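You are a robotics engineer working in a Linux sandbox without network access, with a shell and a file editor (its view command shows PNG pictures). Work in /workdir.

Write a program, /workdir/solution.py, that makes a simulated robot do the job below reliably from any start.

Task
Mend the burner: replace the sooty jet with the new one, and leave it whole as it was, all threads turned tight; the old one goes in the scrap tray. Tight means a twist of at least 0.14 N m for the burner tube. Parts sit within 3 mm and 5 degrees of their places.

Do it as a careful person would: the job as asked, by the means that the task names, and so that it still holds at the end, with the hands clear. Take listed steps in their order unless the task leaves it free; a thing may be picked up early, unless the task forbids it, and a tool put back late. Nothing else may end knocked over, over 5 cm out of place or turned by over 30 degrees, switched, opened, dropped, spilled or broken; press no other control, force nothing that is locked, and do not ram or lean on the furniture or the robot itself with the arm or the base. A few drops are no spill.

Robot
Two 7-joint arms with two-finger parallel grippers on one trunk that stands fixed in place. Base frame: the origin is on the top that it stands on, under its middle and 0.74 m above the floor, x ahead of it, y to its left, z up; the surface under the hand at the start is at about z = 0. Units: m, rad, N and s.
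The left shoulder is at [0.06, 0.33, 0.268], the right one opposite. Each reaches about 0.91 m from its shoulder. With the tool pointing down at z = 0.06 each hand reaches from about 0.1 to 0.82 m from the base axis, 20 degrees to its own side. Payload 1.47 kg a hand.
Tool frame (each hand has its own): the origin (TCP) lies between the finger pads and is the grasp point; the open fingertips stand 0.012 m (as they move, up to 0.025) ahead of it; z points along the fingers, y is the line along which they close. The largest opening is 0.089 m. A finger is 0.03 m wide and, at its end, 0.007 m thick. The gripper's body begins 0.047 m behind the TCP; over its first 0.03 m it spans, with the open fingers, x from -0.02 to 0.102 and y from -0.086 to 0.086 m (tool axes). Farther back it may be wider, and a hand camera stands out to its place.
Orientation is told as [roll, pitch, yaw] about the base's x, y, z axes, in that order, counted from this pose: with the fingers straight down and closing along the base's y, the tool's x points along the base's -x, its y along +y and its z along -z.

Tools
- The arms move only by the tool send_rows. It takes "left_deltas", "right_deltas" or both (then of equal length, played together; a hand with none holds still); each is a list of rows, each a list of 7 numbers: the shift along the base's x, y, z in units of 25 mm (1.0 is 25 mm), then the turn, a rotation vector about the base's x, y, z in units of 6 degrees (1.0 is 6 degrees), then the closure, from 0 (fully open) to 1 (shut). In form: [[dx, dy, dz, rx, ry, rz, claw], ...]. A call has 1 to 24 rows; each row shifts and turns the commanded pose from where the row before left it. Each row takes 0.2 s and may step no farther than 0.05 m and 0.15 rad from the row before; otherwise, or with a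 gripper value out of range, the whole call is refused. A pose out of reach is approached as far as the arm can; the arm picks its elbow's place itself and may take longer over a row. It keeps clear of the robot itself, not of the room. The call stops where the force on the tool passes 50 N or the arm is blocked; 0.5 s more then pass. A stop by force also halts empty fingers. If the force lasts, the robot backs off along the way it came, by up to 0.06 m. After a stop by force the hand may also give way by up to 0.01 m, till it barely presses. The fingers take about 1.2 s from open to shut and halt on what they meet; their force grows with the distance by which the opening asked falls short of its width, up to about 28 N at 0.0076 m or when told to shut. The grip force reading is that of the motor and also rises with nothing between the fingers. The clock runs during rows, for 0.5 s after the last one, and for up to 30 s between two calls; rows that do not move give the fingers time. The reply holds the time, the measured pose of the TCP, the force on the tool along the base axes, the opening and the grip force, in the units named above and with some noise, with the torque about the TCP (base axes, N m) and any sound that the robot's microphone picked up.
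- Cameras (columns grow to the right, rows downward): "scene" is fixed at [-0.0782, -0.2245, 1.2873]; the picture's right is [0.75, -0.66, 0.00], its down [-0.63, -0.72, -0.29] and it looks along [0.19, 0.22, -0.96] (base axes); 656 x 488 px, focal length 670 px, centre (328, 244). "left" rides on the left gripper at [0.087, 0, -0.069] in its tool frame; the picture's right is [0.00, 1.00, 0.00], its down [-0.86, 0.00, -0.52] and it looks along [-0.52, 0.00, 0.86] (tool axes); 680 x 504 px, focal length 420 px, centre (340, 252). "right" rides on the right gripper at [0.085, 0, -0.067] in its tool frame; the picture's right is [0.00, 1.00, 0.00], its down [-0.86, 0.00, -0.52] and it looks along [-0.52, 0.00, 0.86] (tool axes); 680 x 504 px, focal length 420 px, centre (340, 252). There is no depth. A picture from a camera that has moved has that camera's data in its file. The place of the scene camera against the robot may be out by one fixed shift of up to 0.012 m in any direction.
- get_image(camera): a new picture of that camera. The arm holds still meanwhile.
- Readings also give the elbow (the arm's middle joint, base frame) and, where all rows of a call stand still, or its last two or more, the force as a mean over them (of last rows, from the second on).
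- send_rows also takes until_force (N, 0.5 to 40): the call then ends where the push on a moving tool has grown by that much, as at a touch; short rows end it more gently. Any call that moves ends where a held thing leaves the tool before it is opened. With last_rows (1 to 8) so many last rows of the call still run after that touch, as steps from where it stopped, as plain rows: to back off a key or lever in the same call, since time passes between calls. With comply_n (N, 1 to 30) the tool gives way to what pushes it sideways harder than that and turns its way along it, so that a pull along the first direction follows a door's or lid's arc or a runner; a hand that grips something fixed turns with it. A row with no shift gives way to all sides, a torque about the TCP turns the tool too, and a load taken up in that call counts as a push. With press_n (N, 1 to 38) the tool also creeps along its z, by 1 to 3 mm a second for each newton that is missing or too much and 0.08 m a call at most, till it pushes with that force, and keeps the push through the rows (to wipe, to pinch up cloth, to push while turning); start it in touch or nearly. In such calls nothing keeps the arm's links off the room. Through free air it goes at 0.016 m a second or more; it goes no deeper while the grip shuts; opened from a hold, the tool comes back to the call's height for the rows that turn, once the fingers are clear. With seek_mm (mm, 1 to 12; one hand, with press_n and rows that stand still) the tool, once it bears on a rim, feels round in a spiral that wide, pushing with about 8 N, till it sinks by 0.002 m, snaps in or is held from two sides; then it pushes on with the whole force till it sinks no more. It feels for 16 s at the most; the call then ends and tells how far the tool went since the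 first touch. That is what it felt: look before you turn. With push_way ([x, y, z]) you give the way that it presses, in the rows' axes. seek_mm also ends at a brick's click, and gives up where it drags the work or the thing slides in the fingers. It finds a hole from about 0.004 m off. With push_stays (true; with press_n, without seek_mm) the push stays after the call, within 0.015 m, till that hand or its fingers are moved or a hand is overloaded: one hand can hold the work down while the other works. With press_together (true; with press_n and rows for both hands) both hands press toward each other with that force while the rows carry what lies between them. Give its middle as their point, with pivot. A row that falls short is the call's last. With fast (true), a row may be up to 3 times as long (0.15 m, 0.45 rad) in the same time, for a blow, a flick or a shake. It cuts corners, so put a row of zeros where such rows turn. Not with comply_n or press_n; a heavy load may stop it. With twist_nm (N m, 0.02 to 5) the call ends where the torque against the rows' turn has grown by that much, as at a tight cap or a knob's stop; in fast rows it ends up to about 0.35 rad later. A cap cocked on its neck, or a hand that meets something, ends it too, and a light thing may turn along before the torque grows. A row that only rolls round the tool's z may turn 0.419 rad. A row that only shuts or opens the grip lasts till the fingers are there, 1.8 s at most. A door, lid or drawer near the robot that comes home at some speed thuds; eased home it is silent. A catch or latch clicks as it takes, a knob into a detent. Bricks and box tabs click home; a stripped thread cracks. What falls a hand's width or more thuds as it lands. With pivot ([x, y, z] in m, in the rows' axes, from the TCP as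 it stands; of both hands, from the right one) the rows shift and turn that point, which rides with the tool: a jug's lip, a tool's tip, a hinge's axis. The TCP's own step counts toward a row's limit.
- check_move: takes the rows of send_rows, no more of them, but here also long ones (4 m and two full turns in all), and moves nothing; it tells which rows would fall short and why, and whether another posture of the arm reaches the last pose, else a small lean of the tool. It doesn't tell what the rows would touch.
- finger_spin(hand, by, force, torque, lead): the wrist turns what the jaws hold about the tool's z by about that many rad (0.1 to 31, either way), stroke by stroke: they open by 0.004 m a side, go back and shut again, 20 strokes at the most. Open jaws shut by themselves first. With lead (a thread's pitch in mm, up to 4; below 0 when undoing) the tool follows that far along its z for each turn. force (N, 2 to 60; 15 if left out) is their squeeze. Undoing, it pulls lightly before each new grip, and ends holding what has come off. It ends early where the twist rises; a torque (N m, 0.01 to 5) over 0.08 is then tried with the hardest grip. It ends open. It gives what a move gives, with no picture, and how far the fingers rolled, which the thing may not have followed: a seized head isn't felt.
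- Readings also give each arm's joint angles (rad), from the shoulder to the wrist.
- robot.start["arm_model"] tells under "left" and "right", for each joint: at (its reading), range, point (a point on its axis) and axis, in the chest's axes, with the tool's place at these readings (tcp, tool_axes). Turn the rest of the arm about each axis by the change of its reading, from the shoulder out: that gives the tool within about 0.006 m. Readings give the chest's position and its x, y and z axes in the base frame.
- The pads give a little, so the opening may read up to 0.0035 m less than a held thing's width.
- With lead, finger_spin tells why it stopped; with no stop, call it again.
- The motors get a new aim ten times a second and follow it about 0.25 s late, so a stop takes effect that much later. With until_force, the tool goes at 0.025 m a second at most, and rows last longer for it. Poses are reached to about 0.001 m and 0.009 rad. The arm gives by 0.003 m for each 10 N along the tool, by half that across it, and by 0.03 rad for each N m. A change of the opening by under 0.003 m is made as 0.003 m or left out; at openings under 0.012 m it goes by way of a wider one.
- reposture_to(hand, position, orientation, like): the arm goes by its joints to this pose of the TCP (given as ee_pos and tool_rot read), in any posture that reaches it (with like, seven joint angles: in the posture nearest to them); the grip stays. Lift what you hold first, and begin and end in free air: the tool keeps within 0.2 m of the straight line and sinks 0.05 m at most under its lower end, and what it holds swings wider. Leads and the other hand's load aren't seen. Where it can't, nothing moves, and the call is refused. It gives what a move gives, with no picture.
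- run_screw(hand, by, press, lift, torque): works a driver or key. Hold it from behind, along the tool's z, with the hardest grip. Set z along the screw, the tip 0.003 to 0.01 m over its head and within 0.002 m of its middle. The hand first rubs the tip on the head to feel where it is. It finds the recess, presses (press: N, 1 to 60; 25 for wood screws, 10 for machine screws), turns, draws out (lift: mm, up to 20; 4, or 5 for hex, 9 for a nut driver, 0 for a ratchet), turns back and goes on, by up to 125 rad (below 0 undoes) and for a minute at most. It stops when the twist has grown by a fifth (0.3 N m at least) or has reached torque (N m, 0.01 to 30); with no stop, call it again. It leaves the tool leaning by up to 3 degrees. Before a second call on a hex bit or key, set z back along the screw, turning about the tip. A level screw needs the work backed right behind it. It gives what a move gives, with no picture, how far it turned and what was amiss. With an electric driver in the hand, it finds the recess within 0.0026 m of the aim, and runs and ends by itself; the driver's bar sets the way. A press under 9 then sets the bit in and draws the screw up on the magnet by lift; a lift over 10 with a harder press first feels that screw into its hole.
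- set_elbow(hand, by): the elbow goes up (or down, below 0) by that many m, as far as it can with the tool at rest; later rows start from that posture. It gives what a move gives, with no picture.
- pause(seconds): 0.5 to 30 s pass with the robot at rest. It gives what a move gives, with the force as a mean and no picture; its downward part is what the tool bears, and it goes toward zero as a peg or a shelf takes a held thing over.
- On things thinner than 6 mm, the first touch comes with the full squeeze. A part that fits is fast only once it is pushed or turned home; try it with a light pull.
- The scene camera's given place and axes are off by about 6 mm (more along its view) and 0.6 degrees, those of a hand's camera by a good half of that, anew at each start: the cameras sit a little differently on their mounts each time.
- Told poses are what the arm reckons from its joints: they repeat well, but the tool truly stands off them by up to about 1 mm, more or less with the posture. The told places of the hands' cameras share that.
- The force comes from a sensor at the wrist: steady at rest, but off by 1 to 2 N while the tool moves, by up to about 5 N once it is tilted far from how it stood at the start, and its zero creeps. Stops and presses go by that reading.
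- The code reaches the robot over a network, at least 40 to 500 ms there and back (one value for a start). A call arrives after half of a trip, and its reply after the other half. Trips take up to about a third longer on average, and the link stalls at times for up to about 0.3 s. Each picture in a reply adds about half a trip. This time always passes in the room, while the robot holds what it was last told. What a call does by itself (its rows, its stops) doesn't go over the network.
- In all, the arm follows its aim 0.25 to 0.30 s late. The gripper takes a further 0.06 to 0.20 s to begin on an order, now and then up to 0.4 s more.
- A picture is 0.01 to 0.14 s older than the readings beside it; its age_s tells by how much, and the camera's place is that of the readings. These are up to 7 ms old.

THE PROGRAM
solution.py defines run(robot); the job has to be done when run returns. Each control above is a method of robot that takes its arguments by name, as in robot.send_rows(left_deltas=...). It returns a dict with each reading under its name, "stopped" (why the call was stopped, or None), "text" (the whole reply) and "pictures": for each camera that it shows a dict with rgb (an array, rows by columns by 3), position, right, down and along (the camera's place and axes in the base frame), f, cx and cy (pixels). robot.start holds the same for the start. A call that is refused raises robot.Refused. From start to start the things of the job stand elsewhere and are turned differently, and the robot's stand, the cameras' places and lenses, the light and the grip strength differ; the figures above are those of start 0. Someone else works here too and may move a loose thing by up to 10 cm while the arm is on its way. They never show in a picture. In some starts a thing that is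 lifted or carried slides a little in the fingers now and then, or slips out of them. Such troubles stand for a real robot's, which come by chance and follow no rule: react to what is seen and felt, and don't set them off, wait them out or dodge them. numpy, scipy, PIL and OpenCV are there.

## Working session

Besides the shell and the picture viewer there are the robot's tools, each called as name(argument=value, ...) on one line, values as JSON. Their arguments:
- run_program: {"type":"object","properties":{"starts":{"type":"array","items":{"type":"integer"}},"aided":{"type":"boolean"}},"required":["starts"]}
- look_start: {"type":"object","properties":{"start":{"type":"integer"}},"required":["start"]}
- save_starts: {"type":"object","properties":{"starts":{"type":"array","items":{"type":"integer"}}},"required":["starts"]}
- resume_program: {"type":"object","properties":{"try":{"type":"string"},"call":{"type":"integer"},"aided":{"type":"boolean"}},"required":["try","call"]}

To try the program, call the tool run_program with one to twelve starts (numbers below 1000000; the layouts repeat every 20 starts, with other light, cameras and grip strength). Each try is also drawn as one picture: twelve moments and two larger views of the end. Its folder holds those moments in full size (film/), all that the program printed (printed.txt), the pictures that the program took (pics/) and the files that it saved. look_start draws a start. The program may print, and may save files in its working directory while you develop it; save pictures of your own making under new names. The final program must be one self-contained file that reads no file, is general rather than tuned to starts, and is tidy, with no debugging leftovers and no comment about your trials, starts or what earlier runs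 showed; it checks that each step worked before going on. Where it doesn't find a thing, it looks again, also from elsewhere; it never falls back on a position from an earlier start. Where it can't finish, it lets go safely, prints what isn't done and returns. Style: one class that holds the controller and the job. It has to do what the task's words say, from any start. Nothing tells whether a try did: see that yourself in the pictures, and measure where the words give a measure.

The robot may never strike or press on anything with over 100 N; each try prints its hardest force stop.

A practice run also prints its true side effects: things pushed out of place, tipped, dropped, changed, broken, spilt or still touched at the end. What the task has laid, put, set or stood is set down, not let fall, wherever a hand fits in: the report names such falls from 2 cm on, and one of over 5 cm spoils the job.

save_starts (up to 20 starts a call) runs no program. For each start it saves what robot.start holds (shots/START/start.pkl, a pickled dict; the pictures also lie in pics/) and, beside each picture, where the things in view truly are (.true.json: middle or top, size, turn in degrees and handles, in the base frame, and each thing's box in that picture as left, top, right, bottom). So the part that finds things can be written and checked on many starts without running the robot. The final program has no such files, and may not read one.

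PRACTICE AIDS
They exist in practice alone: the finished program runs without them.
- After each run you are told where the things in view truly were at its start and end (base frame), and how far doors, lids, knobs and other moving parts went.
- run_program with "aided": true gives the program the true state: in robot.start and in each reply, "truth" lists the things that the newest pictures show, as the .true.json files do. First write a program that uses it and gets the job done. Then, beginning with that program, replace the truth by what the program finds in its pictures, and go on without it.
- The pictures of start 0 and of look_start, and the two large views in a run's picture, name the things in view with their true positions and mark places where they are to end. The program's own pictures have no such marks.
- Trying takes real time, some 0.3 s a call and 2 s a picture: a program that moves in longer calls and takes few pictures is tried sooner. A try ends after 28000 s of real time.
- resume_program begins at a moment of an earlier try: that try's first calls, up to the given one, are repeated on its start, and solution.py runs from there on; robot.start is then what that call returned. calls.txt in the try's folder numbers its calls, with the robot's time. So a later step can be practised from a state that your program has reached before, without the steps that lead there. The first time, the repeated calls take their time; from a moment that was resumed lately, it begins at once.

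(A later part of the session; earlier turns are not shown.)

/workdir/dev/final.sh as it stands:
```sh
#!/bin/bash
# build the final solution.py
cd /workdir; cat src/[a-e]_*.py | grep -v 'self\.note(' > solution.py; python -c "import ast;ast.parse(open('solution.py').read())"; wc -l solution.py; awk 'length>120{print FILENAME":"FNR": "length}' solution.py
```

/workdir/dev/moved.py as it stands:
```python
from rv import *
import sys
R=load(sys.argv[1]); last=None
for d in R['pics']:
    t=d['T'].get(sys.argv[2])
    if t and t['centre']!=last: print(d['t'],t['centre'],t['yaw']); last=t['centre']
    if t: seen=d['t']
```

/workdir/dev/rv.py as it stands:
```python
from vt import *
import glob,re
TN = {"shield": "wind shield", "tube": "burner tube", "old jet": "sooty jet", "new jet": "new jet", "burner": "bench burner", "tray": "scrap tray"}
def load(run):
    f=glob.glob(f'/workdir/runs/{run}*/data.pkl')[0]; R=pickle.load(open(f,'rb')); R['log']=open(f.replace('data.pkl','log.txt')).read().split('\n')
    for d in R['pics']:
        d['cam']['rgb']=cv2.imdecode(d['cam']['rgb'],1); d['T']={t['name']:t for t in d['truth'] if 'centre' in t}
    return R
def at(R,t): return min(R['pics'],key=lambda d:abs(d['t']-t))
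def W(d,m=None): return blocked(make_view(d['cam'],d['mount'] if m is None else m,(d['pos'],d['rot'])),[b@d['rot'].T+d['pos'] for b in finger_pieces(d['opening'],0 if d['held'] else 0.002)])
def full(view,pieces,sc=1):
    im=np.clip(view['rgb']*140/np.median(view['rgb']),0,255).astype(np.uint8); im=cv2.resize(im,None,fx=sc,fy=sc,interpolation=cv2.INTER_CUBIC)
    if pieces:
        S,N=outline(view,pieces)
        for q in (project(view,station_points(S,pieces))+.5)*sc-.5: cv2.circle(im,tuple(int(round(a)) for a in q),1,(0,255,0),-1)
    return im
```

run_program(starts=[260,261,262,263,264,265,266,267,268,269,270,271], aided=true)

```text
start 260: the program ran to its end; ended at 436 s after 271 calls; force stops 0; side effects: none; picture: runs/074_start260/film.png
truly, at the start (base frame, m): wind shield middle [0.285, 0.045, 0.109], turned -90.0 degrees; new jet middle [0.113, -0.131, 0.006], turned -45.0 degrees; burner tube middle [0.285, 0.045, 0.104], turned -90.0 degrees; scrap tray top [0.215, 0.205, 0.004], turned -90.0 degrees; burner leaflet middle [0.538, 0.105, 0.133], turned -84.0 degrees; small gas can middle [0.265, -0.235, 0.07], turned -90.0 degrees; bench burner middle [0.285, 0.045, 0.038], turned -90.0 degrees; scrap tray middle [0.215, 0.205, 0.009], turned -90.0 degrees; refill leaflet middle [0.564, -0.445, 0.133], turned -90.0 degrees
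truly, at the end (base frame, m): wind shield middle [0.281, 0.04, 0.109], turned -89.0 degrees; burner tube middle [0.281, 0.04, 0.104], turned 147.0 degrees; sooty jet middle [0.214, 0.227, 0.01], turned 10.0 degrees; scrap tray top [0.215, 0.205, 0.004], turned -90.0 degrees; bench burner middle [0.281, 0.04, 0.038], turned -92.0 degrees; burner leaflet middle [0.538, 0.105, 0.133], turned -84.0 degrees; scrap tray middle [0.215, 0.205, 0.009], turned -90.0 degrees; small gas can middle [0.265, -0.235, 0.07], turned -90.0 degrees
The burner is mended.
t 435.6

start 261: the program ran to its end; ended at 449 s after 277 calls; force stops 0; side effects: none; picture: runs/074_start261/film.png
truly, at the start (base frame, m): wind shield middle [0.335, 0.045, 0.109], turned -90.0 degrees; new jet middle [0.343, -0.051, 0.006], turned -127.0 degrees; burner tube middle [0.335, 0.045, 0.104], turned -90.0 degrees; scrap tray top [0.265, 0.205, 0.004], turned -90.0 degrees; bench burner middle [0.335, 0.045, 0.038], turned -90.0 degrees; burner leaflet middle [0.574, 0.03, 0.133], turned -101.0 degrees; small gas can middle [0.315, -0.235, 0.07], turned -90.0 degrees; scrap tray middle [0.265, 0.205, 0.009], turned -90.0 degrees
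truly, at the end (base frame, m): wind shield middle [0.33, 0.044, 0.109], turned -91.0 degrees; new jet middle [0.33, 0.043, 0.081], turned -64.0 degrees; burner tube middle [0.33, 0.043, 0.104], turned -160.0 degrees; sooty jet middle [0.241, 0.213, 0.01], turned -137.0 degrees; scrap tray top [0.265, 0.205, 0.004], turned -90.0 degrees; bench burner middle [0.33, 0.043, 0.038], turned -89.0 degrees; burner leaflet middle [0.574, 0.03, 0.133], turned -101.0 degrees; scrap tray middle [0.265, 0.205, 0.009], turned -90.0 degrees; small gas can middle [0.315, -0.235, 0.07], turned -90.0 degrees
The burner is mended.
t 448.9

start 262: the program ran to its end; ended at 997 s after 531 calls; force stops 0; side effects: none; picture: runs/074_start262/film.png
truly, at the start (base frame, m): wind shield middle [0.235, 0.095, 0.109], turned -90.0 degrees; new jet middle [0.245, 0.173, 0.006], turned 110.0 degrees; burner tube middle [0.235, 0.095, 0.104], turned -90.0 degrees; scrap tray top [0.165, 0.255, 0.004], turned -90.0 degrees; burner leaflet middle [0.487, 0.201, 0.133], turned -95.0 degrees; bench burner middle [0.235, 0.095, 0.038], turned -90.0 degrees; small gas can middle [0.215, -0.185, 0.07], turned -90.0 degrees; scrap tray middle [0.165, 0.255, 0.009], turned -90.0 degrees
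truly, at the end (base frame, m): wind shield middle [0.236, 0.092, 0.109], turned -87.0 degrees; burner tube middle [0.235, 0.092, 0.104], turned 96.0 degrees; sooty jet middle [0.183, 0.265, 0.01], turned -74.0 degrees; scrap tray top [0.165, 0.255, 0.004], turned -90.0 degrees; bench burner middle [0.235, 0.092, 0.038], turned -88.0 degrees; burner leaflet middle [0.487, 0.201, 0.133], turned -95.0 degrees; scrap tray middle [0.165, 0.255, 0.009], turned -90.0 degrees; small gas can middle [0.215, -0.185, 0.07], turned -90.0 degrees
Setback: the new jet is not where it was.
Setback: the new jet slipped out of the fingers.
Setback: the shield slipped out of the fingers.
Setback: the fingers met something on the way down to the shield.
The burner is mended.
t 996.5

start 263: the program ran to its end; ended at 495 s after 321 calls; force stops 0; side effects: none; picture: runs/074_start263/film.png
truly, at the start (base frame, m): wind shield middle [0.285, 0.045, 0.109], turned -90.0 degrees; new jet middle [0.329, -0.106, 0.006], turned 105.0 degrees; burner tube middle [0.285, 0.045, 0.104], turned -90.0 degrees; scrap tray top [0.215, 0.205, 0.004], turned -90.0 degrees; burner leaflet middle [0.495, 0.092, 0.133], turned -86.0 degrees; scrap tray middle [0.215, 0.205, 0.009], turned -90.0 degrees; small gas can middle [0.265, -0.235, 0.07], turned -90.0 degrees; bench burner middle [0.285, 0.045, 0.038], turned -90.0 degrees
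truly, at the end (base frame, m): wind shield middle [0.284, 0.042, 0.109], turned -93.0 degrees; burner tube middle [0.284, 0.043, 0.104], turned 72.0 degrees; sooty jet middle [0.217, 0.224, 0.01], turned 12.0 degrees; scrap tray top [0.215, 0.205, 0.004], turned -90.0 degrees; bench burner middle [0.284, 0.043, 0.038], turned -90.0 degrees; burner leaflet middle [0.495, 0.092, 0.133], turned -86.0 degrees; scrap tray middle [0.215, 0.205, 0.009], turned -90.0 degrees; small gas can middle [0.265, -0.235, 0.07], turned -90.0 degrees
Setback: the tube slipped out of the fingers.
The burner is mended.
t 495.0

start 264: the program ran to its end; ended at 475 s after 277 calls; force stops 0; side effects: none; picture: runs/074_start264/film.png
truly, at the start (base frame, m): wind shield middle [0.285, 0.045, 0.109], turned -90.0 degrees; new jet middle [0.079, -0.051, 0.006], turned -153.0 degrees; burner tube middle [0.285, 0.045, 0.104], turned -90.0 degrees; scrap tray top [0.215, 0.205, 0.004], turned -90.0 degrees; burner leaflet middle [0.53, 0.017, 0.133], turned -85.0 degrees; small gas can middle [0.265, -0.235, 0.07], turned -90.0 degrees; bench burner middle [0.285, 0.045, 0.038], turned -90.0 degrees; scrap tray middle [0.215, 0.205, 0.009], turned -90.0 degrees
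truly, at the end (base frame, m): wind shield middle [0.283, 0.043, 0.109], turned -90.0 degrees; burner tube middle [0.283, 0.042, 0.104], turned 150.0 degrees; sooty jet middle [0.216, 0.23, 0.01], turned 12.0 degrees; scrap tray top [0.215, 0.205, 0.004], turned -90.0 degrees; bench burner middle [0.283, 0.042, 0.038], turned -89.0 degrees; burner leaflet middle [0.53, 0.017, 0.133], turned -85.0 degrees; scrap tray middle [0.215, 0.205, 0.009], turned -90.0 degrees
The burner is mended.
t 474.5

start 265: the program ran to its end; ended at 385 s after 256 calls; force stops 0; side effects: none; picture: runs/074_start265/film.png
truly, at the start (base frame, m): wind shield middle [0.335, 0.045, 0.109], turned -90.0 degrees; new jet middle [0.366, -0.157, 0.006], turned 160.0 degrees; burner tube middle [0.335, 0.045, 0.104], turned -90.0 degrees; scrap tray top [0.21, -0.001, 0.004], turned 19.0 degrees; small gas can middle [0.315, -0.235, 0.07], turned -90.0 degrees; bench burner middle [0.335, 0.045, 0.038], turned -90.0 degrees; burner leaflet middle [0.583, 0.115, 0.133], turned -81.0 degrees; refill leaflet middle [0.614, -0.445, 0.133], turned -90.0 degrees; thumbtack middle [0.245, -0.395, 0.016], turned -90.0 degrees; scrap tray middle [0.21, -0.001, 0.009], turned 19.0 degrees
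truly, at the end (base frame, m): wind shield middle [0.336, 0.042, 0.109], turned -90.0 degrees; new jet middle [0.336, 0.042, 0.081], turned -66.0 degrees; burner tube middle [0.335, 0.042, 0.104], turned 156.0 degrees; sooty jet middle [0.212, 0.024, 0.01], turned -14.0 degrees; scrap tray top [0.21, -0.001, 0.004], turned 19.0 degrees; bench burner middle [0.335, 0.042, 0.038], turned -90.0 degrees; scrap tray middle [0.21, -0.001, 0.009], turned 19.0 degrees; burner leaflet middle [0.583, 0.115, 0.133], turned -81.0 degrees; small gas can middle [0.315, -0.235, 0.07], turned -90.0 degrees
The burner is mended.
t 384.6

start 266: the program ran to its end; ended at 509 s after 274 calls; force stops 0; side effects: none; picture: runs/074_start266/film.png
truly, at the start (base frame, m): wind shield middle [0.335, 0.145, 0.109], turned -90.0 degrees; new jet middle [0.066, 0.158, 0.006], turned 38.0 degrees; burner tube middle [0.335, 0.145, 0.104], turned -90.0 degrees; scrap tray top [0.265, 0.305, 0.004], turned -90.0 degrees; burner leaflet middle [0.509, 0.117, 0.133], turned -89.0 degrees; bench burner middle [0.335, 0.145, 0.038], turned -90.0 degrees; small gas can middle [0.315, -0.135, 0.07], turned -90.0 degrees; scrap tray middle [0.265, 0.305, 0.009], turned -90.0 degrees
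truly, at the end (base frame, m): wind shield middle [0.335, 0.144, 0.109], turned -90.0 degrees; burner tube middle [0.335, 0.144, 0.104], turned 125.0 degrees; sooty jet middle [0.263, 0.306, 0.019], turned -90.0 degrees; scrap tray top [0.265, 0.305, 0.004], turned -90.0 degrees; burner leaflet middle [0.509, 0.117, 0.133], turned -89.0 degrees; bench burner middle [0.335, 0.144, 0.038], turned -89.0 degrees; scrap tray middle [0.265, 0.305, 0.009], turned -90.0 degrees; small gas can middle [0.315, -0.135, 0.07], turned -90.0 degrees
The burner is mended.
t 508.7

start 267: the program ran to its end; ended at 442 s after 273 calls; force stops 0; side effects: none; picture: runs/074_start267/film.png
truly, at the start (base frame, m): wind shield middle [0.335, 0.145, 0.109], turned -90.0 degrees; new jet middle [0.083, 0.141, 0.006], turned 170.0 degrees; burner tube middle [0.335, 0.145, 0.104], turned -90.0 degrees; scrap tray top [0.265, 0.305, 0.004], turned -90.0 degrees; burner leaflet middle [0.561, 0.114, 0.133], turned -90.0 degrees; bench burner middle [0.335, 0.145, 0.038], turned -90.0 degrees; small gas can middle [0.315, -0.135, 0.07], turned -90.0 degrees; scrap tray middle [0.265, 0.305, 0.009], turned -90.0 degrees
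truly, at the end (base frame, m): wind shield middle [0.333, 0.144, 0.109], turned -90.0 degrees; burner tube middle [0.334, 0.144, 0.104], turned 96.0 degrees; sooty jet middle [0.263, 0.306, 0.019], turned -90.0 degrees; scrap tray top [0.265, 0.305, 0.004], turned -90.0 degrees; bench burner middle [0.334, 0.144, 0.038], turned -90.0 degrees; burner leaflet middle [0.561, 0.114, 0.133], turned -90.0 degrees; scrap tray middle [0.265, 0.305, 0.009], turned -90.0 degrees; small gas can middle [0.315, -0.135, 0.07], turned -90.0 degrees
The burner is mended.
t 442.2

start 268: the program ran to its end; ended at 469 s after 272 calls; force stops 0; side effects: none; picture: runs/074_start268/film.png
truly, at the start (base frame, m): wind shield middle [0.285, 0.045, 0.109], turned -90.0 degrees; new jet middle [0.239, -0.144, 0.006], turned -164.0 degrees; burner tube middle [0.285, 0.045, 0.104], turned -90.0 degrees; scrap tray top [0.215, 0.205, 0.004], turned -90.0 degrees; burner leaflet middle [0.567, 0.129, 0.133], turned -86.0 degrees; small gas can middle [0.265, -0.235, 0.07], turned -90.0 degrees; scrap tray middle [0.215, 0.205, 0.009], turned -90.0 degrees; bench burner middle [0.285, 0.045, 0.038], turned -90.0 degrees; thumbtack middle [0.195, -0.315, 0.016], turned -90.0 degrees; thumbtack middle [0.195, -0.355, 0.016], turned -90.0 degrees
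truly, at the end (base frame, m): wind shield middle [0.282, 0.043, 0.109], turned -90.0 degrees; burner tube middle [0.282, 0.044, 0.104], turned 162.0 degrees; sooty jet middle [0.215, 0.204, 0.019], turned -90.0 degrees; scrap tray top [0.215, 0.205, 0.004], turned -90.0 degrees; bench burner middle [0.282, 0.044, 0.038], turned -91.0 degrees; scrap tray middle [0.215, 0.205, 0.009], turned -90.0 degrees; burner leaflet middle [0.567, 0.129, 0.133], turned -86.0 degrees; small gas can middle [0.265, -0.235, 0.07], turned -90.0 degrees
The burner is mended.
t 468.8

start 269: the program ran to its end; ended at 397 s after 273 calls; force stops 0; side effects: none; picture: runs/074_start269/film.png
truly, at the start (base frame, m): wind shield middle [0.235, 0.145, 0.109], turned -90.0 degrees; new jet middle [0.208, 0.053, 0.006], turned -87.0 degrees; burner tube middle [0.235, 0.145, 0.104], turned -90.0 degrees; scrap tray top [0.105, 0.101, 0.004], turned 51.0 degrees; burner leaflet middle [0.477, 0.26, 0.133], turned -84.0 degrees; bench burner middle [0.235, 0.145, 0.038], turned -90.0 degrees; small gas can middle [0.215, -0.135, 0.07], turned -90.0 degrees; scrap tray middle [0.105, 0.101, 0.009], turned 51.0 degrees
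truly, at the end (base frame, m): wind shield middle [0.234, 0.145, 0.109], turned -90.0 degrees; burner tube middle [0.234, 0.145, 0.104], turned 105.0 degrees; sooty jet middle [0.087, 0.104, 0.01], turned -116.0 degrees; scrap tray top [0.105, 0.101, 0.004], turned 51.0 degrees; bench burner middle [0.234, 0.145, 0.038], turned -90.0 degrees; scrap tray middle [0.105, 0.101, 0.009], turned 51.0 degrees; burner leaflet middle [0.477, 0.26, 0.133], turned -84.0 degrees; small gas can middle [0.215, -0.135, 0.07], turned -90.0 degrees
The burner is mended.
t 397.1

start 270: the program ran to its end; ended at 388 s after 256 calls; force stops 0; side effects: none; picture: runs/074_start270/film.png
truly, at the start (base frame, m): wind shield middle [0.335, 0.095, 0.109], turned -90.0 degrees; new jet middle [0.387, -0.097, 0.006], turned -118.0 degrees; burner tube middle [0.335, 0.095, 0.104], turned -90.0 degrees; scrap tray top [0.208, 0.05, 0.004], turned -112.0 degrees; small gas can middle [0.315, -0.185, 0.07], turned -90.0 degrees; burner leaflet middle [0.567, 0.07, 0.133], turned -75.0 degrees; bench burner middle [0.335, 0.095, 0.038], turned -90.0 degrees; thumbtack middle [0.245, -0.265, 0.016], turned -90.0 degrees; thumbtack middle [0.245, -0.305, 0.016], turned -90.0 degrees; scrap tray middle [0.208, 0.05, 0.009], turned -112.0 degrees; thumbtack middle [0.245, -0.345, 0.016], turned -90.0 degrees
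truly, at the end (base frame, m): wind shield middle [0.332, 0.091, 0.109], turned -92.0 degrees; burner tube middle [0.332, 0.091, 0.104], turned 141.0 degrees; sooty jet middle [0.187, 0.061, 0.01], turned -136.0 degrees; scrap tray top [0.208, 0.05, 0.004], turned -112.0 degrees; bench burner middle [0.332, 0.091, 0.038], turned -90.0 degrees; burner leaflet middle [0.567, 0.07, 0.133], turned -75.0 degrees; scrap tray middle [0.208, 0.05, 0.009], turned -112.0 degrees
The burner is mended.
t 387.6

start 271: the program ran to its end; ended at 380 s after 253 calls; force stops 0; side effects: none; picture: runs/074_start271/film.png
truly, at the start (base frame, m): wind shield middle [0.285, 0.045, 0.109], turned -90.0 degrees; new jet middle [0.19, 0.121, 0.006], turned -23.0 degrees; burner tube middle [0.285, 0.045, 0.104], turned -90.0 degrees; scrap tray top [0.215, 0.205, 0.004], turned -90.0 degrees; burner leaflet middle [0.531, 0.095, 0.133], turned -86.0 degrees; bench burner middle [0.285, 0.045, 0.038], turned -90.0 degrees; small gas can middle [0.265, -0.235, 0.07], turned -90.0 degrees; scrap tray middle [0.215, 0.205, 0.009], turned -90.0 degrees; thumbtack middle [0.195, -0.315, 0.016], turned -90.0 degrees
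truly, at the end (base frame, m): wind shield middle [0.284, 0.043, 0.109], turned 148.0 degrees; burner tube middle [0.284, 0.044, 0.104], turned 162.0 degrees; sooty jet middle [0.215, 0.201, 0.019], turned -89.0 degrees; scrap tray top [0.215, 0.205, 0.004], turned -90.0 degrees; bench burner middle [0.284, 0.044, 0.038], turned -90.0 degrees; burner leaflet middle [0.531, 0.095, 0.133], turned -86.0 degrees; scrap tray middle [0.215, 0.205, 0.009], turned -90.0 degrees; small gas can middle [0.265, -0.235, 0.07], turned -90.0 degrees
The burner is mended.
t 379.7
```

View /workdir/runs/074_start260/film.png

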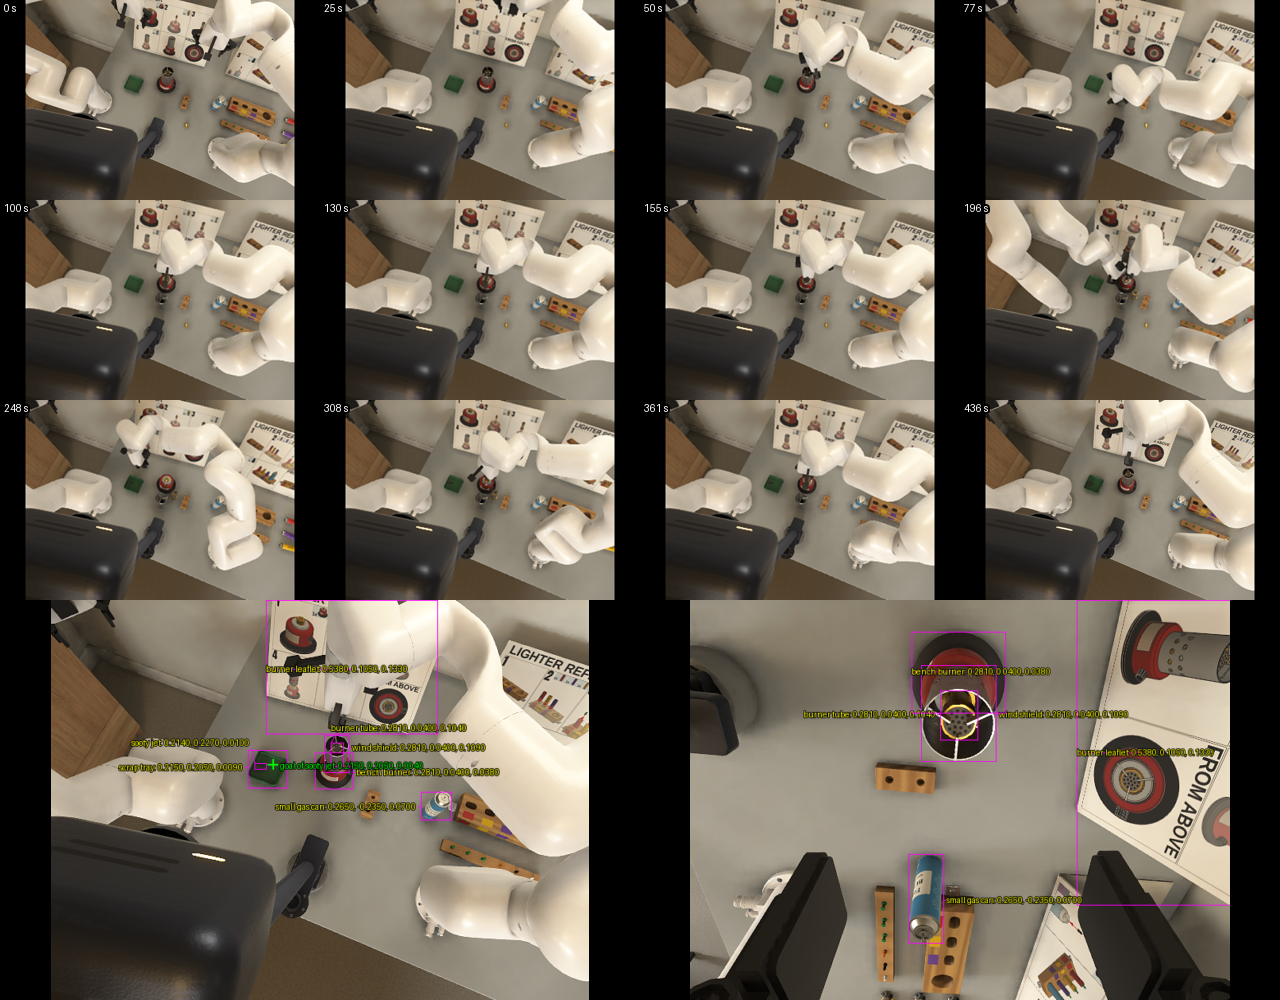

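```bash
cd /workdir; python dev/moved.py 074_start260 'bench burner'; python dev/moved.py 074_start261 'bench burner';  python dev/moved.py 074_start270 'bench burner'; grep '##' runs/074_start260/log.txt runs/074_start261/log.txt runs/074_start270/log.txt; grep -h torques runs/074_start*/log.txt
```

```text
7.7 [0.285, 0.045, 0.038] -90.0
150.6 [0.284, 0.045, 0.038] -89.0
200.4 [0.283, 0.045, 0.038] -90.0
305.0 [0.282, 0.043, 0.038] -90.0
356.8 [0.282, 0.04, 0.038] -93.0
388.3 [0.281, 0.04, 0.038] -92.0
8.0 [0.335, 0.045, 0.038] -90.0
203.8 [0.333, 0.045, 0.038] -90.0
312.7 [0.332, 0.044, 0.038] -90.0
352.6 [0.331, 0.043, 0.038] -90.0
419.0 [0.33, 0.043, 0.038] -89.0
7.3 [0.335, 0.095, 0.038] -90.0
98.7 [0.335, 0.094, 0.038] -91.0
113.6 [0.334, 0.093, 0.038] -90.0
128.2 [0.333, 0.093, 0.038] -90.0
167.0 [0.333, 0.092, 0.038] -89.0
204.0 [0.332, 0.091, 0.038] -89.0
runs/074_start260/log.txt:   0.0 ## survey call 0
runs/074_start260/log.txt:  40.0 ## look_at_new_jet call 26
runs/074_start260/log.txt:  59.4 ## take_off_shield call 35
runs/074_start260/log.txt:  83.0 ## take_off_tube call 49
runs/074_start260/log.txt: 174.5 ## scrap_old_jet call 103
runs/074_start260/log.txt: 225.2 ## fit_new_jet call 136
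runs/074_start260/log.txt: 311.4 ## screw_on_tube call 193
runs/074_start260/log.txt: 405.4 ## put_shield_back call 252
runs/074_start261/log.txt:   0.0 ## survey call 0
runs/074_start261/log.txt:  40.6 ## look_at_new_jet call 26
runs/074_start261/log.txt:  55.5 ## take_off_shield call 33
runs/074_start261/log.txt:  79.9 ## take_off_tube call 48
runs/074_start261/log.txt: 175.5 ## scrap_old_jet call 103
runs/074_start261/log.txt: 231.8 ## fit_new_jet call 140
runs/074_start261/log.txt: 320.5 ## screw_on_tube call 197
runs/074_start261/log.txt: 419.0 ## put_shield_back call 257
runs/074_start270/log.txt:   0.0 ## survey call 0
runs/074_start270/log.txt:  36.5 ## look_at_new_jet call 27
runs/074_start270/log.txt:  53.5 ## take_off_shield call 36
runs/074_start270/log.txt:  78.0 ## take_off_tube call 50
runs/074_start270/log.txt: 167.0 ## scrap_old_jet call 106
runs/074_start270/log.txt: 213.5 ## fit_new_jet call 138
runs/074_start270/log.txt: 266.1 ## screw_on_tube call 177
runs/074_start270/log.txt: 359.0 ## put_shield_back call 237
 401.0 # torques [0.0, 0.15, 0.16, 0.21, 0.23, 0.25]
 414.8 # torques [0.0, 0.14, 0.17, 0.2, 0.24, 0.25]
 643.4 # torques [0.0, 0.12, 0.15, 0.18, 0.2, 0.22, 0.23, 0.26]
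 461.1 # torques [0.0, 0.09, 0.13, 0.17, 0.2, 0.22, 0.24, 0.24, 0.43]
 438.5 # torques [0.0, 0.16, 0.18, 0.22, 0.24, 0.27]
 356.0 # torques [0.0, 0.12, 0.15, 0.19, 0.21, 0.23, 0.24, 0.25]
 469.6 # torques [0.0, 0.16, 0.19, 0.21, 0.24, 0.26]
 411.4 # torques [0.0, 0.13, 0.16, 0.18, 0.22, 0.23, 0.24, 0.33]
 432.4 # torques [0.0, 0.12, 0.15, 0.18, 0.22, 0.24, 0.25]
 365.9 # torques [0.0, 0.12, 0.16, 0.17, 0.2, 0.22, 0.25]
 355.0 # torques [0.0, 0.12, 0.17, 0.18, 0.22, 0.23, 0.23, 0.3]
 347.9 # torques [0.0, 0.12, 0.15, 0.18, 0.2, 0.23, 0.24, 0.25]
```

```bash
cd /workdir; dev/final.sh; grep -n -E 'note|truth|pickle|open\(|print\(' solution.py; cp solution.py dev/final_1.py
```

```text
1831 solution.py
185:def in_the_open(pose):
910:        leaving, arriving = crossing(start, in_the_open(start)), crossing(in_the_open(goal), goal)
1047:        """Check that a part still is about where it was, and note its exact pose."""
1128:        """Whether a close look shows the part near the rough pose; if so, its pose is noted."""
1391:        place = (in_the_open(start)[:2] + PARKED[hand][:2]) / 2
1800:                print(f"Setback: {setback}.")
1827:        print("Not done: " + "; ".join(step[0] for step in steps) + "." if steps else "The burner is mended.")
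```

run_program(starts=[272,273,274,275,276,277,278,279,280,281,282,283])

```text
start 272: the program ran to its end; ended at 421 s after 294 calls; force stops 0; side effects: none; picture: runs/075_start272/film.png
truly, at the start (base frame, m): wind shield middle [0.335, 0.095, 0.109], turned -90.0 degrees; new jet middle [0.237, 0.054, 0.006], turned 161.0 degrees; burner tube middle [0.335, 0.095, 0.104], turned -90.0 degrees; scrap tray top [0.265, 0.255, 0.004], turned -90.0 degrees; small gas can middle [0.315, -0.185, 0.07], turned -90.0 degrees; burner leaflet middle [0.523, 0.201, 0.133], turned -94.0 degrees; bench burner middle [0.335, 0.095, 0.038], turned -90.0 degrees
truly, at the end (base frame, m): wind shield middle [0.331, 0.091, 0.109], turned -90.0 degrees; burner tube middle [0.331, 0.091, 0.104], turned 119.0 degrees; sooty jet middle [0.242, 0.263, 0.01], turned -138.0 degrees; scrap tray top [0.265, 0.255, 0.004], turned -90.0 degrees; bench burner middle [0.331, 0.091, 0.038], turned -90.0 degrees; burner leaflet middle [0.523, 0.201, 0.133], turned -94.0 degrees; scrap tray middle [0.265, 0.255, 0.009], turned -90.0 degrees; small gas can middle [0.315, -0.185, 0.07], turned -90.0 degrees
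The burner is mended.

start 273: the program ran to its end; ended at 530 s after 311 calls; force stops 0; side effects: none; picture: runs/075_start273/film.png
truly, at the start (base frame, m): wind shield middle [0.235, 0.145, 0.109], turned -90.0 degrees; new jet middle [0.274, -0.005, 0.006], turned 81.0 degrees; burner tube middle [0.235, 0.145, 0.104], turned -90.0 degrees; scrap tray top [0.091, 0.091, 0.004], turned 80.0 degrees; burner leaflet middle [0.433, 0.249, 0.133], turned -100.0 degrees; small gas can middle [0.215, -0.135, 0.07], turned -90.0 degrees; bench burner middle [0.235, 0.145, 0.038], turned -90.0 degrees; scrap tray middle [0.091, 0.091, 0.009], turned 80.0 degrees
truly, at the end (base frame, m): wind shield middle [0.235, 0.142, 0.109], turned -90.0 degrees; burner tube middle [0.235, 0.142, 0.104], turned -45.0 degrees; sooty jet middle [0.076, 0.109, 0.01], turned -156.0 degrees; scrap tray top [0.091, 0.091, 0.004], turned 80.0 degrees; bench burner middle [0.235, 0.142, 0.038], turned -90.0 degrees; burner leaflet middle [0.433, 0.249, 0.133], turned -100.0 degrees; scrap tray middle [0.091, 0.091, 0.009], turned 80.0 degrees; small gas can middle [0.215, -0.135, 0.07], turned -90.0 degrees
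Setback: the right hand did not get where it was sent.
The burner is mended.

start 274: the program ran to its end; ended at 476 s after 255 calls; force stops 0; side effects: none; picture: runs/075_start274/film.png
truly, at the start (base frame, m): wind shield middle [0.335, 0.095, 0.109], turned -90.0 degrees; new jet middle [0.119, -0.002, 0.006], turned 72.0 degrees; burner tube middle [0.335, 0.095, 0.104], turned -90.0 degrees; scrap tray top [0.265, 0.255, 0.004], turned -90.0 degrees; burner leaflet middle [0.572, 0.075, 0.133], turned -106.0 degrees; scrap tray middle [0.265, 0.255, 0.009], turned -90.0 degrees; small gas can middle [0.315, -0.185, 0.07], turned -90.0 degrees; bench burner middle [0.335, 0.095, 0.038], turned -90.0 degrees; refill leaflet middle [0.614, -0.395, 0.133], turned -90.0 degrees
truly, at the end (base frame, m): wind shield middle [0.337, 0.09, 0.109], turned -87.0 degrees; burner tube middle [0.337, 0.09, 0.104], turned 140.0 degrees; sooty jet middle [0.265, 0.252, 0.019], turned -89.0 degrees; scrap tray top [0.265, 0.256, 0.004], turned -90.0 degrees; bench burner middle [0.337, 0.09, 0.038], turned -90.0 degrees; burner leaflet middle [0.572, 0.075, 0.133], turned -106.0 degrees; scrap tray middle [0.265, 0.256, 0.009], turned -90.0 degrees; small gas can middle [0.315, -0.185, 0.07], turned -90.0 degrees
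The burner is mended.

start 275: the program ran to its end; ended at 272 s after 205 calls; force stops 0; side effects: none; picture: runs/075_start275/film.png
truly, at the start (base frame, m): wind shield middle [0.335, 0.145, 0.109], turned -90.0 degrees; new jet middle [0.299, 0.231, 0.006], turned -76.0 degrees; burner tube middle [0.335, 0.145, 0.104], turned -90.0 degrees; scrap tray top [0.265, 0.305, 0.004], turned -90.0 degrees; burner leaflet middle [0.579, 0.108, 0.133], turned -92.0 degrees; bench burner middle [0.335, 0.145, 0.038], turned -90.0 degrees; small gas can middle [0.315, -0.135, 0.07], turned -90.0 degrees; scrap tray middle [0.265, 0.305, 0.009], turned -90.0 degrees; thumbtack middle [0.245, -0.215, 0.016], turned -90.0 degrees; thumbtack middle [0.245, -0.255, 0.016], turned -90.0 degrees
truly, at the end (base frame, m): wind shield middle [0.232, 0.11, 0.051], turned -90.0 degrees; new jet middle [0.275, -0.346, 0.006], turned -25.0 degrees; burner tube middle [0.27, 0.071, 0.04], turned 99.0 degrees; sooty jet middle [0.263, 0.306, 0.019], turned -91.0 degrees; scrap tray top [0.265, 0.306, 0.004], turned -90.0 degrees; thick adapter nozzle middle [0.245, -0.38, 0.02], turned -90.0 degrees; middling adapter nozzle middle [0.245, -0.34, 0.02], turned -90.0 degrees; thumbtack middle [0.245, -0.295, 0.016], turned -90.0 degrees; thumbtack middle [0.245, -0.255, 0.016], turned -90.0 degrees; small gas can middle [0.315, -0.135, 0.07], turned -90.0 degrees; thumbtack middle [0.245, -0.215, 0.016], turned -90.0 degrees; empty lighter middle [0.311, -0.535, 0.007], turned -5.0 degrees; refill leaflet middle [0.614, -0.345, 0.133], turned -90.0 degrees; empty lighter middle [0.387, -0.535, 0.007], turned 3.0 degrees; empty lighter middle [0.249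, -0.535, 0.007], turned 6.0 degrees; scrap tray middle [0.265, 0.306, 0.009], turned -90.0 degrees
Setback: the new jet cannot be brought over the burner.
Setback: it found no way there; nothing moved.
Setback: it found no way there; nothing moved.
Setback: it found no way there; nothing moved.
Setback: it found no way there; nothing moved.
Setback: it found no way there; nothing moved.
Setback: it found no way there; nothing moved.
Setback: it found no way there; nothing moved.
Setback: it found no way there; nothing moved.
Setback: it found no way there; nothing moved.
Setback: it found no way there; nothing moved.
Setback: it found no way there; nothing moved.
Not done: fit the new jet; screw the burner tube on tight; put the wind shield back.

start 276: the program ran to its end; ended at 464 s after 257 calls; force stops 0; side effects: none; picture: runs/075_start276/film.png
truly, at the start (base frame, m): wind shield middle [0.335, 0.145, 0.109], turned -90.0 degrees; new jet middle [0.221, -0.048, 0.006], turned -104.0 degrees; burner tube middle [0.335, 0.145, 0.104], turned -90.0 degrees; scrap tray top [0.265, 0.305, 0.004], turned -90.0 degrees; burner leaflet middle [0.616, 0.111, 0.133], turned -90.0 degrees; small gas can middle [0.315, -0.135, 0.07], turned -90.0 degrees; bench burner middle [0.335, 0.145, 0.038], turned -90.0 degrees; scrap tray middle [0.265, 0.305, 0.009], turned -90.0 degrees; refill leaflet middle [0.614, -0.345, 0.133], turned -90.0 degrees
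truly, at the end (base frame, m): wind shield middle [0.334, 0.143, 0.109], turned -92.0 degrees; burner tube middle [0.334, 0.143, 0.104], turned 100.0 degrees; sooty jet middle [0.263, 0.305, 0.019], turned -89.0 degrees; scrap tray top [0.265, 0.305, 0.004], turned -90.0 degrees; bench burner middle [0.334, 0.143, 0.038], turned -90.0 degrees; scrap tray middle [0.265, 0.305, 0.009], turned -90.0 degrees; burner leaflet middle [0.616, 0.111, 0.133], turned -90.0 degrees; small gas can middle [0.315, -0.135, 0.07], turned -90.0 degrees
The burner is mended.

start 277: the program ran to its end; ended at 450 s after 280 calls; force stops 0; side effects: none; picture: runs/075_start277/film.png
truly, at the start (base frame, m): wind shield middle [0.285, 0.045, 0.109], turned -90.0 degrees; new jet middle [0.229, -0.159, 0.006], turned -23.0 degrees; burner tube middle [0.285, 0.045, 0.104], turned -90.0 degrees; scrap tray top [0.215, 0.205, 0.004], turned -90.0 degrees; burner leaflet middle [0.497, 0.166, 0.133], turned -93.0 degrees; small gas can middle [0.265, -0.235, 0.07], turned -90.0 degrees; bench burner middle [0.285, 0.045, 0.038], turned -90.0 degrees; scrap tray middle [0.215, 0.205, 0.009], turned -90.0 degrees
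truly, at the end (base frame, m): wind shield middle [0.284, 0.046, 0.109], turned -89.0 degrees; burner tube middle [0.284, 0.046, 0.104], turned 77.0 degrees; sooty jet middle [0.2, 0.224, 0.01], turned -173.0 degrees; scrap tray top [0.215, 0.206, 0.004], turned -90.0 degrees; bench burner middle [0.284, 0.046, 0.038], turned -90.0 degrees; burner leaflet middle [0.497, 0.166, 0.133], turned -93.0 degrees; scrap tray middle [0.215, 0.206, 0.009], turned -90.0 degrees; small gas can middle [0.265, -0.235, 0.07], turned -90.0 degrees
The burner is mended.

start 278: the program ran to its end; ended at 447 s after 305 calls; force stops 0; side effects: none; picture: runs/075_start278/film.png
truly, at the start (base frame, m): wind shield middle [0.285, 0.045, 0.109], turned -90.0 degrees; new jet middle [0.369, 0.012, 0.006], turned -11.0 degrees; burner tube middle [0.285, 0.045, 0.104], turned -90.0 degrees; scrap tray top [0.215, 0.205, 0.004], turned -90.0 degrees; burner leaflet middle [0.504, 0.002, 0.133], turned -91.0 degrees; bench burner middle [0.285, 0.045, 0.038], turned -90.0 degrees; small gas can middle [0.265, -0.235, 0.07], turned -90.0 degrees; scrap tray middle [0.215, 0.205, 0.009], turned -90.0 degrees
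truly, at the end (base frame, m): wind shield middle [0.282, 0.044, 0.109], turned 31.0 degrees; new jet middle [0.282, 0.044, 0.081], turned -60.0 degrees; burner tube middle [0.282, 0.044, 0.104], turned 131.0 degrees; sooty jet middle [0.216, 0.228, 0.01], turned 19.0 degrees; scrap tray top [0.215, 0.205, 0.004], turned -90.0 degrees; bench burner middle [0.282, 0.044, 0.038], turned -90.0 degrees; burner leaflet middle [0.504, 0.002, 0.133], turned -91.0 degrees; scrap tray middle [0.215, 0.205, 0.009], turned -90.0 degrees; small gas can middle [0.265, -0.235, 0.07], turned -90.0 degrees
Setback: the new jet is not where it was.
The burner is mended.

start 279: the program ran to its end; ended at 437 s after 291 calls; force stops 0; side effects: none; picture: runs/075_start279/film.png
truly, at the start (base frame, m): wind shield middle [0.285, 0.045, 0.109], turned -90.0 degrees; new jet middle [0.331, -0.112, 0.006], turned -135.0 degrees; burner tube middle [0.285, 0.045, 0.104], turned -90.0 degrees; scrap tray top [0.215, 0.205, 0.004], turned -90.0 degrees; small gas can middle [0.265, -0.235, 0.07], turned -90.0 degrees; bench burner middle [0.285, 0.045, 0.038], turned -90.0 degrees; burner leaflet middle [0.566, 0.137, 0.133], turned -89.0 degrees; scrap tray middle [0.215, 0.205, 0.009], turned -90.0 degrees; refill leaflet middle [0.564, -0.445, 0.133], turned -90.0 degrees
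truly, at the end (base frame, m): wind shield middle [0.281, 0.043, 0.109], turned -91.0 degrees; burner tube middle [0.281, 0.043, 0.104], turned 165.0 degrees; sooty jet middle [0.205, 0.226, 0.01], turned 59.0 degrees; scrap tray top [0.215, 0.206, 0.004], turned -90.0 degrees; bench burner middle [0.281, 0.043, 0.038], turned -89.0 degrees; scrap tray middle [0.215, 0.206, 0.009], turned -90.0 degrees; burner leaflet middle [0.566, 0.137, 0.133], turned -89.0 degrees; small gas can middle [0.265, -0.235, 0.07], turned -90.0 degrees
Setback: the shield slipped out of the fingers.
The burner is mended.

start 280: the program ran to its end; ended at 511 s after 346 calls; force stops 0; side effects: none; picture: runs/075_start280/film.png
truly, at the start (base frame, m): wind shield middle [0.285, 0.045, 0.109], turned -90.0 degrees; new jet middle [0.113, -0.131, 0.006], turned -45.0 degrees; burner tube middle [0.285, 0.045, 0.104], turned -90.0 degrees; scrap tray top [0.215, 0.205, 0.004], turned -90.0 degrees; burner leaflet middle [0.538, 0.105, 0.133], turned -84.0 degrees; small gas can middle [0.265, -0.235, 0.07], turned -90.0 degrees; scrap tray middle [0.215, 0.205, 0.009], turned -90.0 degrees; bench burner middle [0.285, 0.045, 0.038], turned -90.0 degrees
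truly, at the end (base frame, m): wind shield middle [0.283, 0.043, 0.109], turned -90.0 degrees; burner tube middle [0.283, 0.042, 0.104], turned 147.0 degrees; sooty jet middle [0.202, 0.222, 0.01], turned -118.0 degrees; scrap tray top [0.215, 0.205, 0.004], turned -90.0 degrees; bench burner middle [0.283, 0.042, 0.038], turned -91.0 degrees; burner leaflet middle [0.538, 0.105, 0.133], turned -84.0 degrees; scrap tray middle [0.215, 0.205, 0.009], turned -90.0 degrees; small gas can middle [0.265, -0.235, 0.07], turned -90.0 degrees
Setback: the new jet did not find its socket.
Setback: the shield is not where it was.
The burner is mended.

start 281: the program ran to its end; ended at 2462 s after 1461 calls; force stops 0; side effects: none; picture: runs/075_start281/film.png
truly, at the start (base frame, m): wind shield middle [0.335, 0.045, 0.109], turned -90.0 degrees; new jet middle [0.343, -0.051, 0.006], turned -127.0 degrees; burner tube middle [0.335, 0.045, 0.104], turned -90.0 degrees; scrap tray top [0.265, 0.205, 0.004], turned -90.0 degrees; burner leaflet middle [0.574, 0.03, 0.133], turned -101.0 degrees; small gas can middle [0.315, -0.235, 0.07], turned -90.0 degrees; bench burner middle [0.335, 0.045, 0.038], turned -90.0 degrees; scrap tray middle [0.265, 0.205, 0.009], turned -90.0 degrees; thumbtack middle [0.245, -0.315, 0.016], turned -90.0 degrees
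truly, at the end (base frame, m): wind shield middle [0.231, 0.013, 0.051], turned -40.0 degrees; new jet middle [0.343, -0.051, 0.006], turned -127.0 degrees; burner tube middle [0.182, 0.07, 0.04], turned 124.0 degrees; sooty jet middle [0.336, 0.073, 0.068], turned 89.0 degrees; scrap tray top [0.265, 0.205, 0.004], turned -90.0 degrees; bench burner middle [0.334, 0.045, 0.038], turned -90.0 degrees; burner leaflet middle [0.574, 0.03, 0.133], turned -101.0 degrees; small gas can middle [0.315, -0.235, 0.07], turned -90.0 degrees; scrap tray middle [0.265, 0.205, 0.009], turned -90.0 degrees
Setback: the old jet slipped out of the fingers.
Setback: the old jet was not found.
Setback: the old jet was not found.
Setback: the old jet was not found.
Setback: the old jet was not found.
Setback: the old jet was not found.
Setback: the old jet was not found.
Setback: the old jet was not found.
Setback: the old jet was not found.
Setback: the old jet was not found.
Setback: the old jet was not found.
Setback: the old jet was not found.
Not done: put the sooty jet in the scrap tray; fit the new jet; screw the burner tube on tight; put the wind shield back.

start 282: the program ran to its end; ended at 397 s after 271 calls; force stops 0; side effects: none; picture: runs/075_start282/film.png
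truly, at the start (base frame, m): wind shield middle [0.235, 0.095, 0.109], turned -90.0 degrees; new jet middle [0.245, 0.173, 0.006], turned 110.0 degrees; burner tube middle [0.235, 0.095, 0.104], turned -90.0 degrees; scrap tray top [0.165, 0.255, 0.004], turned -90.0 degrees; burner leaflet middle [0.487, 0.201, 0.133], turned -95.0 degrees; bench burner middle [0.235, 0.095, 0.038], turned -90.0 degrees; small gas can middle [0.215, -0.185, 0.07], turned -90.0 degrees
truly, at the end (base frame, m): wind shield middle [0.234, 0.094, 0.109], turned -92.0 degrees; burner tube middle [0.234, 0.093, 0.104], turned 90.0 degrees; sooty jet middle [0.187, 0.25, 0.01], turned 99.0 degrees; scrap tray top [0.165, 0.256, 0.004], turned -90.0 degrees; bench burner middle [0.234, 0.093, 0.038], turned -91.0 degrees; burner leaflet middle [0.487, 0.201, 0.133], turned -95.0 degrees; scrap tray middle [0.165, 0.256, 0.009], turned -90.0 degrees; small gas can middle [0.215, -0.185, 0.07], turned -90.0 degrees
The burner is mended.

start 283: the program ran to its end; ended at 484 s after 307 calls; force stops 0; side effects: none; picture: runs/075_start283/film.png
truly, at the start (base frame, m): wind shield middle [0.285, 0.045, 0.109], turned -90.0 degrees; new jet middle [0.33, -0.106, 0.006], turned 105.0 degrees; burner tube middle [0.285, 0.045, 0.104], turned -90.0 degrees; scrap tray top [0.215, 0.205, 0.004], turned -90.0 degrees; burner leaflet middle [0.495, 0.092, 0.133], turned -86.0 degrees; small gas can middle [0.265, -0.235, 0.07], turned -90.0 degrees; bench burner middle [0.285, 0.045, 0.038], turned -90.0 degrees; scrap tray middle [0.215, 0.205, 0.009], turned -90.0 degrees; refill leaflet middle [0.564, -0.445, 0.133], turned -90.0 degrees
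truly, at the end (base frame, m): wind shield middle [0.283, 0.043, 0.109], turned -90.0 degrees; new jet middle [0.284, 0.043, 0.081], turned 90.0 degrees; burner tube middle [0.284, 0.043, 0.104], turned 98.0 degrees; sooty jet middle [0.211, 0.227, 0.01], turned -130.0 degrees; scrap tray top [0.215, 0.205, 0.004], turned -90.0 degrees; bench burner middle [0.284, 0.043, 0.038], turned -90.0 degrees; burner leaflet middle [0.495, 0.092, 0.133], turned -86.0 degrees; scrap tray middle [0.215, 0.205, 0.009], turned -90.0 degrees; small gas can middle [0.265, -0.235, 0.07], turned -90.0 degrees
Setback: the shield slipped out of the fingers.
The burner is mended.
```

```bash
cd /workdir; tail -60 runs/075_start275/calls.txt | awk '{printf "%s:%s:%s ", $1,$2,$4}'; echo; ls runs/075_start275/pics | tail -6; ls runs/075_start281/pics | wc -l; ls runs/075_start281/pics | sed -n '60,80p'
```

```text
135:200.2:send_rows 136:201.4:send_rows 137:202.4:send_rows 138:203.2:send_rows 139:203.2:get_image 140:204.2:check_move 141:209.4:send_rows 142:210.2:send_rows 143:210.3:get_image 144:211.3:send_rows 145:212.9:send_rows 146:214.3:send_rows 147:216.4:check_move 148:216.6:check_move 149:216.8:check_move 150:221.6:send_rows 151:222.4:send_rows 152:225.1:send_rows 153:226.4:send_rows 154:227.3:send_rows 155:227.4:get_image 156:227.7:check_move 157:232.0:send_rows 158:232.8:send_rows 159:234.6:set_elbow 160:234.7:get_image 161:235.6:send_rows 162:237.2:send_rows 163:238.6:send_rows 164:238.9:check_move 165:239.1:check_move 166:239.4:check_move 167:239.6:check_move 168:239.9:check_move 169:240.3:check_move 170:240.6:check_move 171:240.9:check_move 172:241.2:check_move 173:241.6:check_move 174:241.9:check_move 175:242.1:check_move 176:242.5:check_move 177:242.5:check_move 178:245.9:send_rows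 179:247.4:send_rows 180:248.5:send_rows 181:249.4:send_rows 182:250.2:send_rows 183:251.1:send_rows 184:252.0:send_rows 185:252.8:send_rows 186:253.7:send_rows 187:254.5:send_rows 188:255.4:send_rows 189:261.3:send_rows 190:266.7:send_rows 191:268.7:send_rows 192:269.9:send_rows 193:270.8:send_rows 194:272.2:send_rows 
171_right.json
171_right.png
184_right.json
184_right.png
190_right.json
190_right.png
1006
1022_right.png
1025_right.json
1025_right.png
1028_right.json
1028_right.png
1032_right.json
1032_right.png
1035_right.json
1035_right.png
1038_right.json
1038_right.png
1040_right.json
1040_right.png
1042_right.json
1042_right.png
1044_right.json
1044_right.png
1046_right.json
1046_right.png
1049_right.json
1049_right.png
```

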